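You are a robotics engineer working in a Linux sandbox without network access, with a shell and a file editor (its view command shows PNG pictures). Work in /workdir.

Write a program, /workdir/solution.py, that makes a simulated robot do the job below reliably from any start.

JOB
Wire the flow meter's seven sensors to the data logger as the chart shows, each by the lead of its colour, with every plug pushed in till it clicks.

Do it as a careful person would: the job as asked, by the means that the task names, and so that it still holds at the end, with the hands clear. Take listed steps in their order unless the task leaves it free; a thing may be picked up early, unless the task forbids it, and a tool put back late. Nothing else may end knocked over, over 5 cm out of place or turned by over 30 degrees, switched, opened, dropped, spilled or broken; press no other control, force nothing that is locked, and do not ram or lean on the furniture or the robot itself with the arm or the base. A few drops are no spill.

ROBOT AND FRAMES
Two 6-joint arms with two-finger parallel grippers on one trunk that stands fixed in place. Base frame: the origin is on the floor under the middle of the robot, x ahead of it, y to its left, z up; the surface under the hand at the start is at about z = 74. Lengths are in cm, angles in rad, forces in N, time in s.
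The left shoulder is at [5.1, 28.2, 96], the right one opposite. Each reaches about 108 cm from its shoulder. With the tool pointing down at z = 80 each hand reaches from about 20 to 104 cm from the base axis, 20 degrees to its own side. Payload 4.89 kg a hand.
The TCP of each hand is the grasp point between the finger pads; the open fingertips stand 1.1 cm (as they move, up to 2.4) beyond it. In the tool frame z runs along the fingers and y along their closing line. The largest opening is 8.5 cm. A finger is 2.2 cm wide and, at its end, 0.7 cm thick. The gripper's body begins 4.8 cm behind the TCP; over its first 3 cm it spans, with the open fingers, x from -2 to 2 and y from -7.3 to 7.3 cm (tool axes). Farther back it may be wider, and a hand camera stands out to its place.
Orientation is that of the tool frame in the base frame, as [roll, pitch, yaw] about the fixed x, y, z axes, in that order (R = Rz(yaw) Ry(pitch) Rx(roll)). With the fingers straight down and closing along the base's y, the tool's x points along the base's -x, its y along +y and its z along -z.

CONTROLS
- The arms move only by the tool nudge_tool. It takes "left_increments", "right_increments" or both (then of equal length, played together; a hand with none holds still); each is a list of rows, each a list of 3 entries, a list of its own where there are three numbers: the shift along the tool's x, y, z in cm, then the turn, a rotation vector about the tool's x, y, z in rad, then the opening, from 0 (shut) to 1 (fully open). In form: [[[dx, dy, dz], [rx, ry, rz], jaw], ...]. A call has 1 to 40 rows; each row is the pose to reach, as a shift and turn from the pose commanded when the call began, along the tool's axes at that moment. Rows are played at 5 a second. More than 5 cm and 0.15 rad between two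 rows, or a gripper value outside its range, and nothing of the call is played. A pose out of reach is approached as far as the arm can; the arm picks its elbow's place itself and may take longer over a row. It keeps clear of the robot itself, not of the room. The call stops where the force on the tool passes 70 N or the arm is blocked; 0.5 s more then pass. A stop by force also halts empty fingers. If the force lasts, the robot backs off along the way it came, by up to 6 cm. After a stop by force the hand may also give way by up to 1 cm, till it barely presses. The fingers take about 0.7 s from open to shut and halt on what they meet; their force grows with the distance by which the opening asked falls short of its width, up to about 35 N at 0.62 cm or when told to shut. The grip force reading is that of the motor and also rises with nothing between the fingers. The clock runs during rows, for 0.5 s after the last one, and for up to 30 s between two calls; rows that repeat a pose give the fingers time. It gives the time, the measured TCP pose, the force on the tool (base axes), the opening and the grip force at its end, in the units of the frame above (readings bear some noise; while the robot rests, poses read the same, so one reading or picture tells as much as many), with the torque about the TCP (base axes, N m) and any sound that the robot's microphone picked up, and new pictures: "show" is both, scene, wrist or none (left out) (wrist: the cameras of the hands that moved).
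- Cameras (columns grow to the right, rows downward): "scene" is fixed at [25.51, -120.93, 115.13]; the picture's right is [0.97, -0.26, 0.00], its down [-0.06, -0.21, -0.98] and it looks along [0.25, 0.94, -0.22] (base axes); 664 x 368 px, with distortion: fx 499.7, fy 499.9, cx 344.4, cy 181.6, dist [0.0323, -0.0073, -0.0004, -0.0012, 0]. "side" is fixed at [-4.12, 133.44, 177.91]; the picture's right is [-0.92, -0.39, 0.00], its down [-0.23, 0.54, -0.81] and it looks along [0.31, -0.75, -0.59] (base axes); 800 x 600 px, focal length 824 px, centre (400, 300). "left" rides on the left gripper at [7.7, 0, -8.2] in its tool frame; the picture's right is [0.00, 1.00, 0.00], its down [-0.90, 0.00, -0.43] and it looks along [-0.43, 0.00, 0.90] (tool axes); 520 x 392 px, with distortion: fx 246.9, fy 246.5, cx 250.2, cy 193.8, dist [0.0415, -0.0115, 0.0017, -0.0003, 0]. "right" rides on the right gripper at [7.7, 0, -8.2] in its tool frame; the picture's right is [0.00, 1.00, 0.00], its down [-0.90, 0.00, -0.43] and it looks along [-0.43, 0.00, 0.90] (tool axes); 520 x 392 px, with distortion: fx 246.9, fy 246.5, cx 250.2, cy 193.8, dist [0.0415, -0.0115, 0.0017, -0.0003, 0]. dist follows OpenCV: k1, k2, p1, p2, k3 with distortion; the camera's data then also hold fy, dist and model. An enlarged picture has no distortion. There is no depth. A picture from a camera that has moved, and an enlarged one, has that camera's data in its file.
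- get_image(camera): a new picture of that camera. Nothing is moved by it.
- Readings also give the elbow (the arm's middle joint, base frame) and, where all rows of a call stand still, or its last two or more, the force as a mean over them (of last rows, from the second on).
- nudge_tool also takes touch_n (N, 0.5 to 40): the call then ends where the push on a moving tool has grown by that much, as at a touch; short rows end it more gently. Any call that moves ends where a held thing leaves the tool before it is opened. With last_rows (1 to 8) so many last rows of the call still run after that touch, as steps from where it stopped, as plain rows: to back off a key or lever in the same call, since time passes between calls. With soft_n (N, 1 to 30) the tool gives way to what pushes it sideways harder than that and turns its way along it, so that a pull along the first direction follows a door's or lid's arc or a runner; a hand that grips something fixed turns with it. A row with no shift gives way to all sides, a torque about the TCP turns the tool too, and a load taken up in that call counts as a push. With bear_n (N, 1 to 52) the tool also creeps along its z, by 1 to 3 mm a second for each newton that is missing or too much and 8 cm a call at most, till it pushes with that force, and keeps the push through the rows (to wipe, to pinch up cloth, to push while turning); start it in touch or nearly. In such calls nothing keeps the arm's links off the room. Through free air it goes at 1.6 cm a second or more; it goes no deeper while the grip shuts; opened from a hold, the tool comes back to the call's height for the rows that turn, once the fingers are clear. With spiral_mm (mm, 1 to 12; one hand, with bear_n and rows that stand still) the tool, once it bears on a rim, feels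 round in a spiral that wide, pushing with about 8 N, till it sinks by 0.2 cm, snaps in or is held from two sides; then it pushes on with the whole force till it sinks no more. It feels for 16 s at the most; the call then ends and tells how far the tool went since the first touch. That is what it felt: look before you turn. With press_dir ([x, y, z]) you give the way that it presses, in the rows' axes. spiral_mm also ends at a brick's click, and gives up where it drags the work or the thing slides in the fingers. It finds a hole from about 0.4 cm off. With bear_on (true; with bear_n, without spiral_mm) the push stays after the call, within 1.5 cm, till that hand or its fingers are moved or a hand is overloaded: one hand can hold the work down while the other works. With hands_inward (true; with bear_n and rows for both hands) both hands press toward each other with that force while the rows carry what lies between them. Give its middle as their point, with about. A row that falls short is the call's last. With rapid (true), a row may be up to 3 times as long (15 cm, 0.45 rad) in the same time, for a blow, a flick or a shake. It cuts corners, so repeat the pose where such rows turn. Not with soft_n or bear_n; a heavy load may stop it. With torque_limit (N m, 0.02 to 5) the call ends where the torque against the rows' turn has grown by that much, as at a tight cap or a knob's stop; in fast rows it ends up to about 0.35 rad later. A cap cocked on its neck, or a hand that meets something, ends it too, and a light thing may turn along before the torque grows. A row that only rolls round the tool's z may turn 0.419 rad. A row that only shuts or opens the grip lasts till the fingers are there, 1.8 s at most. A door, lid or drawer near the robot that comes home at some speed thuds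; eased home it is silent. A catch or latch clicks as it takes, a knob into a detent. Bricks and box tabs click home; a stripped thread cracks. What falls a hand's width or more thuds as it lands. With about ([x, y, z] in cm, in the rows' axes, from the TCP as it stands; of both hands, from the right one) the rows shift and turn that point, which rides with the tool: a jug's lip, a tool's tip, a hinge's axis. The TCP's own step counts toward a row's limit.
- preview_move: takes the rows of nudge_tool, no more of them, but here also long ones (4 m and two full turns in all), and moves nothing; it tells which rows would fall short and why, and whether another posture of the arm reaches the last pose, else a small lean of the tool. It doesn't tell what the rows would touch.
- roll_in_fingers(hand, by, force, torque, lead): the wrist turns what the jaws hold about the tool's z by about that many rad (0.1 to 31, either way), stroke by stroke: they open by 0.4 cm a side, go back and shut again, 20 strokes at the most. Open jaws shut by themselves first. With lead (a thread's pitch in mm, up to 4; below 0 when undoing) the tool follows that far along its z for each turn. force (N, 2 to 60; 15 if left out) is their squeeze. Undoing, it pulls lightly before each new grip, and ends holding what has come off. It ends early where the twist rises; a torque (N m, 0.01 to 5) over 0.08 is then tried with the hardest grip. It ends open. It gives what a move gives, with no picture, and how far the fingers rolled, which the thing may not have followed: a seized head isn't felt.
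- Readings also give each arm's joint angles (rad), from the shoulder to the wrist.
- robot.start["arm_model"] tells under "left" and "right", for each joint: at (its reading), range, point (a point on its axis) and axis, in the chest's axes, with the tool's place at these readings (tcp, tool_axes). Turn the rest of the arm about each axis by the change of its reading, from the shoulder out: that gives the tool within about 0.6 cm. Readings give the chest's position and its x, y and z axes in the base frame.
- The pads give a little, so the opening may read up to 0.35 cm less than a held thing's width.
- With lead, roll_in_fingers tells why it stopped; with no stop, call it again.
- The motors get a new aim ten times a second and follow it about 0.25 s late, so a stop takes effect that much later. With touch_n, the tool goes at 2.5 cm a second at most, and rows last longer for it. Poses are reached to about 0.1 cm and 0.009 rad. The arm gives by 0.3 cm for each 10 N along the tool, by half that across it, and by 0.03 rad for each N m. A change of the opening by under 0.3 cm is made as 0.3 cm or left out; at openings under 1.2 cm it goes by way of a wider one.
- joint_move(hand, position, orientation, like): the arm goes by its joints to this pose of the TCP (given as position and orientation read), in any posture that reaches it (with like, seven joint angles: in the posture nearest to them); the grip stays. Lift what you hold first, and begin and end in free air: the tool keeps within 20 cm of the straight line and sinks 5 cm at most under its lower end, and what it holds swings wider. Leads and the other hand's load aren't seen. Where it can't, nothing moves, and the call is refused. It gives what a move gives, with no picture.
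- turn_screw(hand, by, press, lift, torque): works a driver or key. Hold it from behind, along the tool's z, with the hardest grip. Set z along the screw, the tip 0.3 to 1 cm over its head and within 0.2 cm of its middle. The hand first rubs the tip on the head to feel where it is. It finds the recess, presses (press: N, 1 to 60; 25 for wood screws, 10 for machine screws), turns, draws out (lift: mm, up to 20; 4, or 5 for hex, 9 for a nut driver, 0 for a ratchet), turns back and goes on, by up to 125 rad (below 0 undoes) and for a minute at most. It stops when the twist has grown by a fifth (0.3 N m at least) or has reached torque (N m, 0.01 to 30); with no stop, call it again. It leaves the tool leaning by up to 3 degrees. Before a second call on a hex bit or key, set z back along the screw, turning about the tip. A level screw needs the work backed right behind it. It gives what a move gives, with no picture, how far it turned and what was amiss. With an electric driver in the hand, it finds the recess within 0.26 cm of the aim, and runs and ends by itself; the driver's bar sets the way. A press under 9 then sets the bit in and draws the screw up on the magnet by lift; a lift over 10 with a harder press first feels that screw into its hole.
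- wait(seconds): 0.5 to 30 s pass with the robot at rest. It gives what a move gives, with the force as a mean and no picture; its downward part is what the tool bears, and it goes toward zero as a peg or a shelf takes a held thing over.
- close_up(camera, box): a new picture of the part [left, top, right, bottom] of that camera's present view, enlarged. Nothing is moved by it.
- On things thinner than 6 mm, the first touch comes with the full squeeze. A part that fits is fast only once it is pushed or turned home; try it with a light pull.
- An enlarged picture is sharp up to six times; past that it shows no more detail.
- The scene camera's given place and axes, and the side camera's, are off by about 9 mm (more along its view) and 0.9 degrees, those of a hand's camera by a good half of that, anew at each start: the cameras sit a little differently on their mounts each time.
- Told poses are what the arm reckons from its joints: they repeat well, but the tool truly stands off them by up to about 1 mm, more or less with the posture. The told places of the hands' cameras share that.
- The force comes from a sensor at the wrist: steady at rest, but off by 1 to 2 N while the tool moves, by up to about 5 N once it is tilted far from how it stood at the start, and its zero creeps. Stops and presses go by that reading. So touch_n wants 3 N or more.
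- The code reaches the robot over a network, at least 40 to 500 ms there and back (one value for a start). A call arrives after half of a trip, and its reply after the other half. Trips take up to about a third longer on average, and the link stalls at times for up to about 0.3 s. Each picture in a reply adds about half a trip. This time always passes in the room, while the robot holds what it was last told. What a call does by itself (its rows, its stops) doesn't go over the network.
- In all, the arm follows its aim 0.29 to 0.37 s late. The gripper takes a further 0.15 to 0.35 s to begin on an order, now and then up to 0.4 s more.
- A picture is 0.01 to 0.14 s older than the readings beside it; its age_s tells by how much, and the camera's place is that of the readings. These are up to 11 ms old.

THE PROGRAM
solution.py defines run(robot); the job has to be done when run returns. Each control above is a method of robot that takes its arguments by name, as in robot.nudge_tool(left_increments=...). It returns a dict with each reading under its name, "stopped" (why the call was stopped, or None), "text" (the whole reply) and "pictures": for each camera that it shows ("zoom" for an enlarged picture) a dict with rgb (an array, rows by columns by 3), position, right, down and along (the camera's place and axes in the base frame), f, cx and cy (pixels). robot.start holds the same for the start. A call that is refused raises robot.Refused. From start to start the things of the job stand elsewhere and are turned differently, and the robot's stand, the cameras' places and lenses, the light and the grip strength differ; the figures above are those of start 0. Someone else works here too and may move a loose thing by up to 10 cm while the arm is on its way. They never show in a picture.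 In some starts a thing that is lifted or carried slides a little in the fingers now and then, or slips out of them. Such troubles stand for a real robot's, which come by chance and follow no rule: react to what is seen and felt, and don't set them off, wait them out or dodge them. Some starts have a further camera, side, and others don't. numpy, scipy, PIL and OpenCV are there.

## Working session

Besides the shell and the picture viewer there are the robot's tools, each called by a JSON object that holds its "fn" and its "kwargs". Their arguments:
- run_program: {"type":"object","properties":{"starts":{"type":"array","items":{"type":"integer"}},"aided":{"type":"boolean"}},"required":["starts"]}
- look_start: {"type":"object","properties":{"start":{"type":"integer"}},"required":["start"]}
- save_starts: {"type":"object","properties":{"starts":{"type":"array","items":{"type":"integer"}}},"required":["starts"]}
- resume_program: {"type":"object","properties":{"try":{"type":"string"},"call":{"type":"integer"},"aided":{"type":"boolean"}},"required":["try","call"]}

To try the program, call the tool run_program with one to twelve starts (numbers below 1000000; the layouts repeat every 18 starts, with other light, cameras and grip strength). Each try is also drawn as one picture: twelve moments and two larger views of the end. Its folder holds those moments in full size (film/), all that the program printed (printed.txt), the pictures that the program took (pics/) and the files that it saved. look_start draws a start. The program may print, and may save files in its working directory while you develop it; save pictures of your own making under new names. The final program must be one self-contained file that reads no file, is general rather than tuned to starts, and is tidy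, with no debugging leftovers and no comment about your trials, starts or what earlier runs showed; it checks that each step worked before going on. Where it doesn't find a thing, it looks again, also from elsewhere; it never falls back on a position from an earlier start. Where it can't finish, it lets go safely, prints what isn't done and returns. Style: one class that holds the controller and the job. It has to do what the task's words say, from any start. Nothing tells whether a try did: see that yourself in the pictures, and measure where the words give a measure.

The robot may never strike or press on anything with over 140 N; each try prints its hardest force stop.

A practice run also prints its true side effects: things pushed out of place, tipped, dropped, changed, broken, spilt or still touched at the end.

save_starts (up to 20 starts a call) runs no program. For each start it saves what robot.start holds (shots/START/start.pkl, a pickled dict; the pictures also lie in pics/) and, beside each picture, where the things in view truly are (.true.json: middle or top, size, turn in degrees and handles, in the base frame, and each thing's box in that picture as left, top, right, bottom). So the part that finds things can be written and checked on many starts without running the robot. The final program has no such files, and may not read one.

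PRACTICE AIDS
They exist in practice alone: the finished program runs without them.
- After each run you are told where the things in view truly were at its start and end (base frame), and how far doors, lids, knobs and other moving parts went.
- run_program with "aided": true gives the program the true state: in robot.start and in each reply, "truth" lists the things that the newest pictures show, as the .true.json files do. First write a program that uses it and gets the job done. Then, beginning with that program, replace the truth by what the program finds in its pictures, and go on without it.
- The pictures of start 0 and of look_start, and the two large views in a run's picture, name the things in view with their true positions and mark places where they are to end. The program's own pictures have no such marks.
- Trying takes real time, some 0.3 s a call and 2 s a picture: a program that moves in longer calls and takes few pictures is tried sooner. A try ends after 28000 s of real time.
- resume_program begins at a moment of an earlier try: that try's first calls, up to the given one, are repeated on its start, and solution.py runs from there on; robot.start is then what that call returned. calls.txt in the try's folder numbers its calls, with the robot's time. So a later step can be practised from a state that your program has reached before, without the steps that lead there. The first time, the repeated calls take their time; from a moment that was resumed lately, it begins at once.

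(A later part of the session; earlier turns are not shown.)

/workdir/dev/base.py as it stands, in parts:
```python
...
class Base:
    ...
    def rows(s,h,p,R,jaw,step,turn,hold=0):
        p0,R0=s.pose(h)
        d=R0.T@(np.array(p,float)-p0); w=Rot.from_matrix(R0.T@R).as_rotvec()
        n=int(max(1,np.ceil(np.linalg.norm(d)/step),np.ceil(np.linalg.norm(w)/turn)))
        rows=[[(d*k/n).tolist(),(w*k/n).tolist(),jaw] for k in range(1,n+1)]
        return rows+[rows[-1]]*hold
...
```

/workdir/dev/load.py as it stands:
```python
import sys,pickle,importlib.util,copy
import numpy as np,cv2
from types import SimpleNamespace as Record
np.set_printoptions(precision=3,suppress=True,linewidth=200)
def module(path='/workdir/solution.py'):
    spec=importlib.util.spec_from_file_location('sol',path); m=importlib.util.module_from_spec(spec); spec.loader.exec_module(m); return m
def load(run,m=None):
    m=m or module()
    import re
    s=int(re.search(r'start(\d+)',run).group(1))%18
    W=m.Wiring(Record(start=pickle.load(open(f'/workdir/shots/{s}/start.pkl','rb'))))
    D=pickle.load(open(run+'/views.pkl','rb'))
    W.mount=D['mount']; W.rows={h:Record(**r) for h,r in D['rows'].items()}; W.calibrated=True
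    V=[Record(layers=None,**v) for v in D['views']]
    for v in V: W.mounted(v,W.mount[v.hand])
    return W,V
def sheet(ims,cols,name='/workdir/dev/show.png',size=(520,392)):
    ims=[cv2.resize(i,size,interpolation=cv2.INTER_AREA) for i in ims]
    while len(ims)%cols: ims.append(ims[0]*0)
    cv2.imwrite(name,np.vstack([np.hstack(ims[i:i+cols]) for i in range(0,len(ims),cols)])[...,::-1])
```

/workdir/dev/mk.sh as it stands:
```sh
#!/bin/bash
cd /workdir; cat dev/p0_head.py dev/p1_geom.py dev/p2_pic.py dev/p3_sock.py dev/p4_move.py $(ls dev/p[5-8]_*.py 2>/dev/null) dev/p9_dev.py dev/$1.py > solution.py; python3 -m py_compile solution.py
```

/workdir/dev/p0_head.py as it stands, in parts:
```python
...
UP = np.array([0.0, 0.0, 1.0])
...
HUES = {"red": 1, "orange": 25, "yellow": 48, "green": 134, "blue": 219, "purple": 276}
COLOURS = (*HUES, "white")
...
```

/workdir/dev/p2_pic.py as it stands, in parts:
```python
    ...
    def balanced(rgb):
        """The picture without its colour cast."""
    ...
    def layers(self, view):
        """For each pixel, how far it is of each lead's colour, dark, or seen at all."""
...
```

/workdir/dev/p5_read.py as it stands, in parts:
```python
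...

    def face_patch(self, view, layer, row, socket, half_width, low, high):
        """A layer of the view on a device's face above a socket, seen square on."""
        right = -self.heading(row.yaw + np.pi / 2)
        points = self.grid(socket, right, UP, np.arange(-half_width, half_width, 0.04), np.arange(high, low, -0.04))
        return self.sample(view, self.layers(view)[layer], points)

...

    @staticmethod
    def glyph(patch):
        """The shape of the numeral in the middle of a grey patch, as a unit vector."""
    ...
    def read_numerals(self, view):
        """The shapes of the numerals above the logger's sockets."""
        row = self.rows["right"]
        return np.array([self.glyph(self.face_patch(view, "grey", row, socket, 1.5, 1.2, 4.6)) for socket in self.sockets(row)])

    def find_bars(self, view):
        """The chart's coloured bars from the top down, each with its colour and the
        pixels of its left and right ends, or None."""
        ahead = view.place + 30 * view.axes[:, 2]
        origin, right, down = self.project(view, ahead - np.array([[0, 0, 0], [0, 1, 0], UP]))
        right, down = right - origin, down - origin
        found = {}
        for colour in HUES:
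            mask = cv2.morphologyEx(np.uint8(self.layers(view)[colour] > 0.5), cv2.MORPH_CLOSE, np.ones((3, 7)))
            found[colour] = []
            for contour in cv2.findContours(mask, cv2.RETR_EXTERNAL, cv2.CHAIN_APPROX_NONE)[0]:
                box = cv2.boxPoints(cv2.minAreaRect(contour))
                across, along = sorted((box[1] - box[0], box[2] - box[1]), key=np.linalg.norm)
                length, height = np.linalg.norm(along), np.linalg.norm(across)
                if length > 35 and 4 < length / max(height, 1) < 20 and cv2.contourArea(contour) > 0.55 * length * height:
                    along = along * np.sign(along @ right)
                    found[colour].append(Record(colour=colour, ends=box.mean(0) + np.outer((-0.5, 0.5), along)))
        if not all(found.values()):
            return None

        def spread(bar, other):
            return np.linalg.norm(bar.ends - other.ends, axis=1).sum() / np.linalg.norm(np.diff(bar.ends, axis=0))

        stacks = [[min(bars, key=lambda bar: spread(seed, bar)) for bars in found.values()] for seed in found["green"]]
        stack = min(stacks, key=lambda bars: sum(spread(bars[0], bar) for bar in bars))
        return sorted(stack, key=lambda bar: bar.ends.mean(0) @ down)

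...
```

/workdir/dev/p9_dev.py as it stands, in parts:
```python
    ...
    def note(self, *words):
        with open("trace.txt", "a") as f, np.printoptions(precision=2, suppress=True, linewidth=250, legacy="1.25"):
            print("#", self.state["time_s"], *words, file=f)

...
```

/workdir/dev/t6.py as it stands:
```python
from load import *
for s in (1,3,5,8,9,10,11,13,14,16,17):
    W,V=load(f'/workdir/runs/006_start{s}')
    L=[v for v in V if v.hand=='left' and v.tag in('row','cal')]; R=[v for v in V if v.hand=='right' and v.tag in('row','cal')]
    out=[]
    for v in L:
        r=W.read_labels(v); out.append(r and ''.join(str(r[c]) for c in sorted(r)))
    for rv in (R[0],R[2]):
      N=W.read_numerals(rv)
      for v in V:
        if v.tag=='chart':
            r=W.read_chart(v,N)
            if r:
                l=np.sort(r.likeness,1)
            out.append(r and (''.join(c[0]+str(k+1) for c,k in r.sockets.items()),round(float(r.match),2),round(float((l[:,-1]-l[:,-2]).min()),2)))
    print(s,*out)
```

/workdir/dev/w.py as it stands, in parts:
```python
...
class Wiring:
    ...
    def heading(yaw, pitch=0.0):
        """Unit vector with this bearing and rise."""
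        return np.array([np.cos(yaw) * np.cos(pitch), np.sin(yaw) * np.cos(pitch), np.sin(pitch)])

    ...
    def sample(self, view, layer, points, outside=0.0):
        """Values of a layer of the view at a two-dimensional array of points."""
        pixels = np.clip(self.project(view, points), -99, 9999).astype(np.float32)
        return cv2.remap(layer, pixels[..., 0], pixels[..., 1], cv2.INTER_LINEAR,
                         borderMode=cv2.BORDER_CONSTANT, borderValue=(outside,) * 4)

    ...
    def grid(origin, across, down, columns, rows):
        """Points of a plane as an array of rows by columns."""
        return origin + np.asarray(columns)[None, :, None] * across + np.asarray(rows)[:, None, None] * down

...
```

View /workdir/dev/show.png

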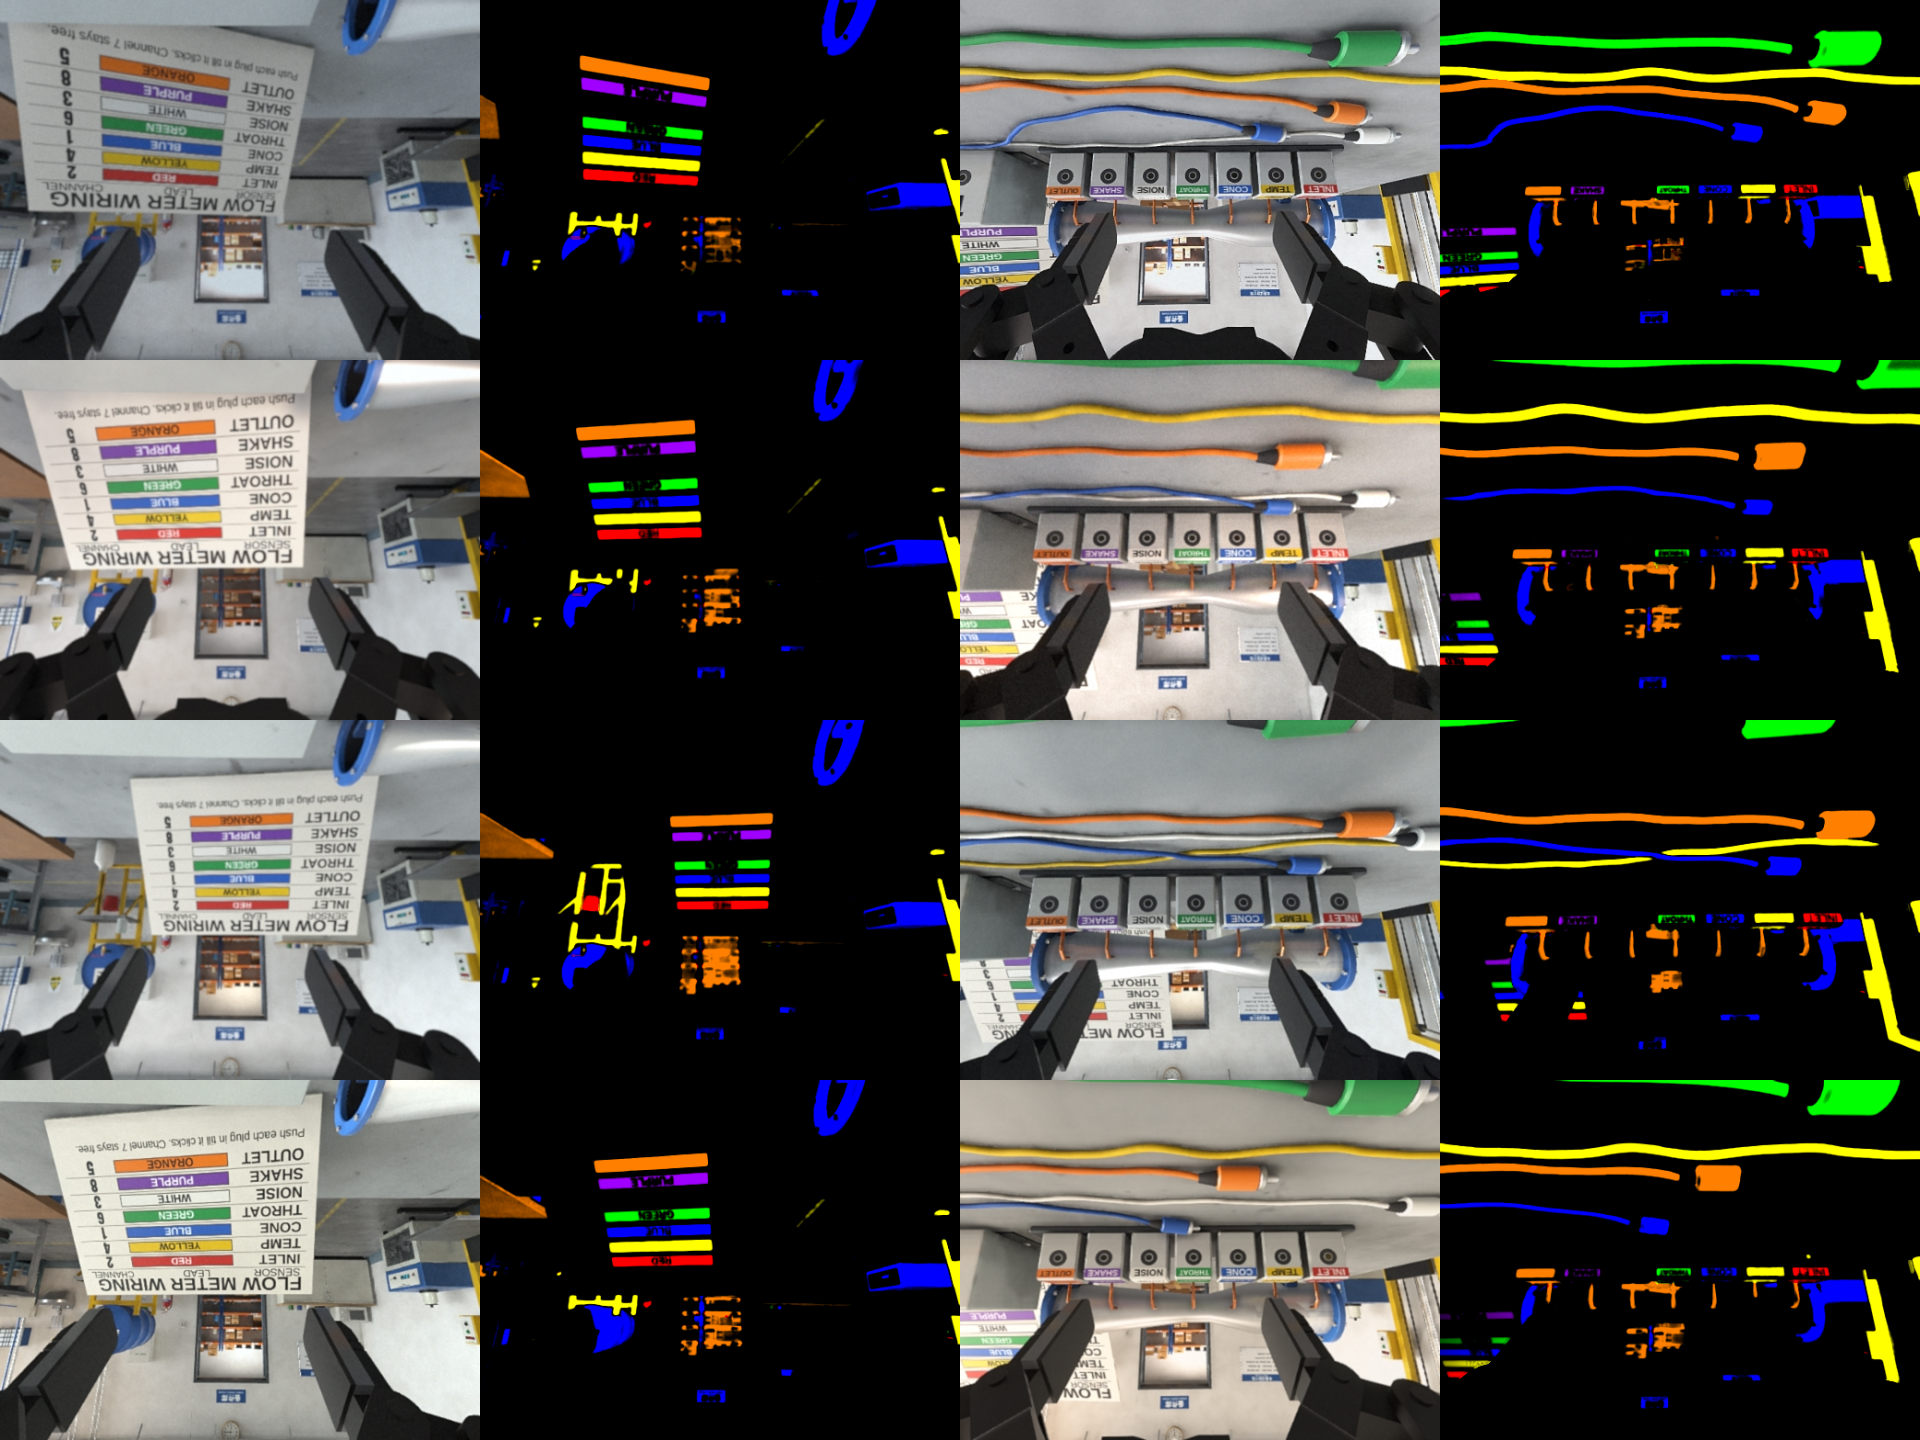

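```bash
cd /workdir/dev; python3 - <<'E'
s=open('p5_read.py').read()
a=s.index('    def face_patch'); b=s.index('    @staticmethod\n    def glyph')
s=s[:a]+'''    def face_patch(self, view, image, row, socket, half_width, low, high):
        """What an image of the view shows on a device's face above a socket, seen square on."""
        right = -self.heading(row.yaw + np.pi / 2)
        points = self.grid(socket, right, UP, np.arange(-half_width, half_width, 0.04), np.arange(high, low, -0.04))
        return self.sample(view, image, points)

    def read_labels(self, view):
        """The meter's socket for each colour, from the labels above them, or None."""
        row, image = self.rows["left"], self.balanced(view.rgb) / 255
        tints = [self.face_patch(view, image, row, socket, 1.4, 1.2, 1.9).mean((0, 1)) for socket in self.sockets(row)]
        hue, saturation, _ = cv2.cvtColor(np.float32([tints]), cv2.COLOR_RGB2HSV)[0].T
        doubt = [np.abs((hue - wanted + 180) % 360 - 180) / 25 + (saturation < 0.16) for wanted in HUES.values()]
        doubt = np.array([*doubt, saturation / 0.16])
        colours, sockets = optimize.linear_sum_assignment(doubt)
        self.note("labels", doubt[colours, sockets], saturation)  # DEV
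        return dict(zip(COLOURS, sockets)) if doubt[colours, sockets].max() < 1 else None

'''+s[b:]
s=s.replace('''        row = self.rows["right"]
        return np.array([self.glyph(self.face_patch(view, "grey", row,''','''        row, grey = self.rows["right"], self.layers(view)["grey"]
        return np.array([self.glyph(self.face_patch(view, grey, row,''')
s=s.replace('''        found = {}
        for colour in HUES:
            mask = cv2.morphologyEx(np.uint8(self.layers(view)[colour] > 0.5), cv2.MORPH_CLOSE, np.ones((3, 7)))''','''        unlettered = Record(**dict(vars(view), rgb=cv2.morphologyEx(view.rgb, cv2.MORPH_OPEN, np.ones((3, 5))), layers=None))
        found = {}
        for colour in HUES:
            mask = cv2.morphologyEx(np.uint8(self.layers(unlettered)[colour] > 0.4), cv2.MORPH_CLOSE, np.ones((5, 15)))''')
open('p5_read.py','w').write(s)
E
./mk.sh x1; sed -i 's/for rv in (R\[0\],R\[2\])/for rv in (R[0],)/' t6.py;  python3 t6.py; grep labels trace.txt | awk 'NR%4==3'; rm trace.txt
```

```text
1 2365041 None 2365041 2365041 ('r2y4b1g6p8o5w3', 0.93, 0.21) ('r2y4b1g6p8o5w3', 0.92, 0.18)
3 2365041 None 2365041 None ('r2y4b1g6p8o5w3', 0.92, 0.26) ('r2y4b1g6p8o5w3', 0.83, 0.17)
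5 2365041 2365041 2365041 2365041 ('r2y4b1g6p8o5w3', 0.91, 0.19) ('r2y4b1g6p8o5w3', 0.91, 0.23)
8 2365041 None 2365041 2365041 ('r2y4b1g6p8o5w3', 0.91, 0.19) ('r2y4b1g6p8o5w3', 0.93, 0.16)
9 2365041 2365041 2365041 None None None
10 2365041 2365041 2365041 None None None
11 2365041 2365041 2365041 2365041 None None
13 2365041 2365041 2365041 None ('r2y4b1g6p8o5w3', 0.89, 0.2) ('r2y4b1g6p8o5w3', 0.93, 0.21)
14 2365041 None 2365041 None ('r2y4b1g6p8o5w3', 0.93, 0.17) ('r2y4b1g6p8o5w3', 0.89, 0.19)
16 2365041 None 2365041 2365041 ('r2y4b1g6p8o5w3', 0.9, 0.2) ('r2y4b1g6p8o5w3', 0.92, 0.27)
17 2365041 None 2365041 2365041 ('r2y4b1g6p8o5w3', 0.92, 0.18) ('r2y4b1g6p8o5w3', 0.88, 0.17)
# 0.0 labels [0.03 0.18 0.05 0.02 0.16 0.27 0.17] [0.39 0.72 0.32 0.28 0.03 0.23 0.65]
# 0.0 labels [0.02 0.16 0.1  0.   0.22 0.2  0.1 ] [0.39 0.72 0.33 0.26 0.02 0.26 0.73]
# 0.0 labels [0.07 0.17 0.08 0.02 0.18 0.15 0.17] [0.37 0.68 0.32 0.26 0.03 0.23 0.65]
# 0.0 labels [0.04 0.11 0.08 0.02 0.15 0.19 0.21] [0.39 0.73 0.34 0.29 0.03 0.26 0.71]
# 0.0 labels [0.04 0.11 0.04 0.12 0.03 0.21 0.2 ] [0.4  0.71 0.4  0.36 0.03 0.27 0.68]
# 0.0 labels [0.15 0.14 0.13 0.24 0.07 0.08 0.51] [0.4  0.72 0.31 0.28 0.08 0.23 0.73]
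# 0.0 labels [0.05 0.15 0.09 0.02 0.17 0.33 0.11] [0.4  0.73 0.32 0.27 0.02 0.24 0.68]
# 0.0 labels [0.04 0.15 0.06 0.13 0.09 0.35 0.07] [0.4  0.71 0.36 0.31 0.01 0.27 0.68]
# 0.0 labels [0.09 0.09 0.14 0.03 0.11 0.15 0.2 ] [0.43 0.72 0.36 0.32 0.03 0.27 0.76]
# 0.0 labels [0.05 0.12 0.05 0.02 0.11 0.09 0.27] [0.39 0.71 0.32 0.29 0.04 0.23 0.68]
# 0.0 labels [0.04 0.15 0.07 0.01 0.17 0.22 0.08] [0.39 0.71 0.33 0.28 0.01 0.25 0.71]
```

```bash
cd /workdir/dev; python3 - <<'E'
s=open('p5_read.py').read()
s=s.replace('''        unlettered = Record(**dict(vars(view), rgb=cv2.morphologyEx(view.rgb, cv2.MORPH_OPEN, np.ones((3, 5))), layers=None))
        found = {}
        for colour in HUES:
            mask = cv2.morphologyEx(np.uint8(self.layers(unlettered)[colour] > 0.4), cv2.MORPH_CLOSE, np.ones((5, 15)))''','''        hue, saturation, _ = cv2.split(cv2.cvtColor(cv2.blur(self.balanced(view.rgb), (5, 1)) / 255, cv2.COLOR_RGB2HSV))
        found = {}
        for colour, wanted in HUES.items():
            mask = (np.abs((hue - wanted + 180) % 360 - 180) < (12 if wanted < 90 else 25)) & (saturation > 0.24)
            mask = cv2.morphologyEx(cv2.morphologyEx(np.uint8(mask), cv2.MORPH_OPEN, np.ones((2, 2))), cv2.MORPH_CLOSE, np.ones((5, 31)))''')
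open('p5_read.py','w').write(s)
E
./mk.sh x1; python3 t6.py | cut -d' ' -f1,6-; rm trace.txt
```

```text
1 ('r2y4b1g6p8o5w3', 0.91, 0.18) ('r2y4b1g6p8o5w3', 0.92, 0.19)
3 ('r2y4b1g6p8o5w3', 0.91, 0.26) ('r2y4b1g6p8o5w3', 0.83, 0.17)
5 ('r2y4b1g6p8o5w3', 0.92, 0.2) ('r2y4b1g6p8o5w3', 0.92, 0.21)
8 ('r2y4b1g6p8o5w3', 0.92, 0.16) ('r2y4b1g6p8o5w3', 0.94, 0.21)
9 ('r2y4b1g6p8o5w3', 0.93, 0.2) ('r2y4b1g6p8o5w3', 0.85, 0.24)
10 ('r2y4b1g6p8o5w3', 0.87, 0.16) ('r2y4b1g6p8o5w3', 0.91, 0.21)
11 ('r2y4b1g6p8o5w3', 0.86, 0.07) ('r2y4b1g6p8o5w3', 0.9, 0.26)
13 ('r2y4b1g6p8o5w3', 0.85, 0.16) ('r2y4b1g6p8o5w3', 0.95, 0.21)
14 ('r2y4b1g6p8o5w3', 0.89, 0.2) ('r2y4b1g6p8o5w3', 0.85, 0.2)
16 ('r2y4b1g6p8o5w3', 0.94, 0.24) ('r2y4b1g6p8o5w3', 0.92, 0.25)
17 ('r2y4b1g6p8o5w3', 0.93, 0.17) ('r2y4b1g6p8o5w3', 0.82, 0.15)
```

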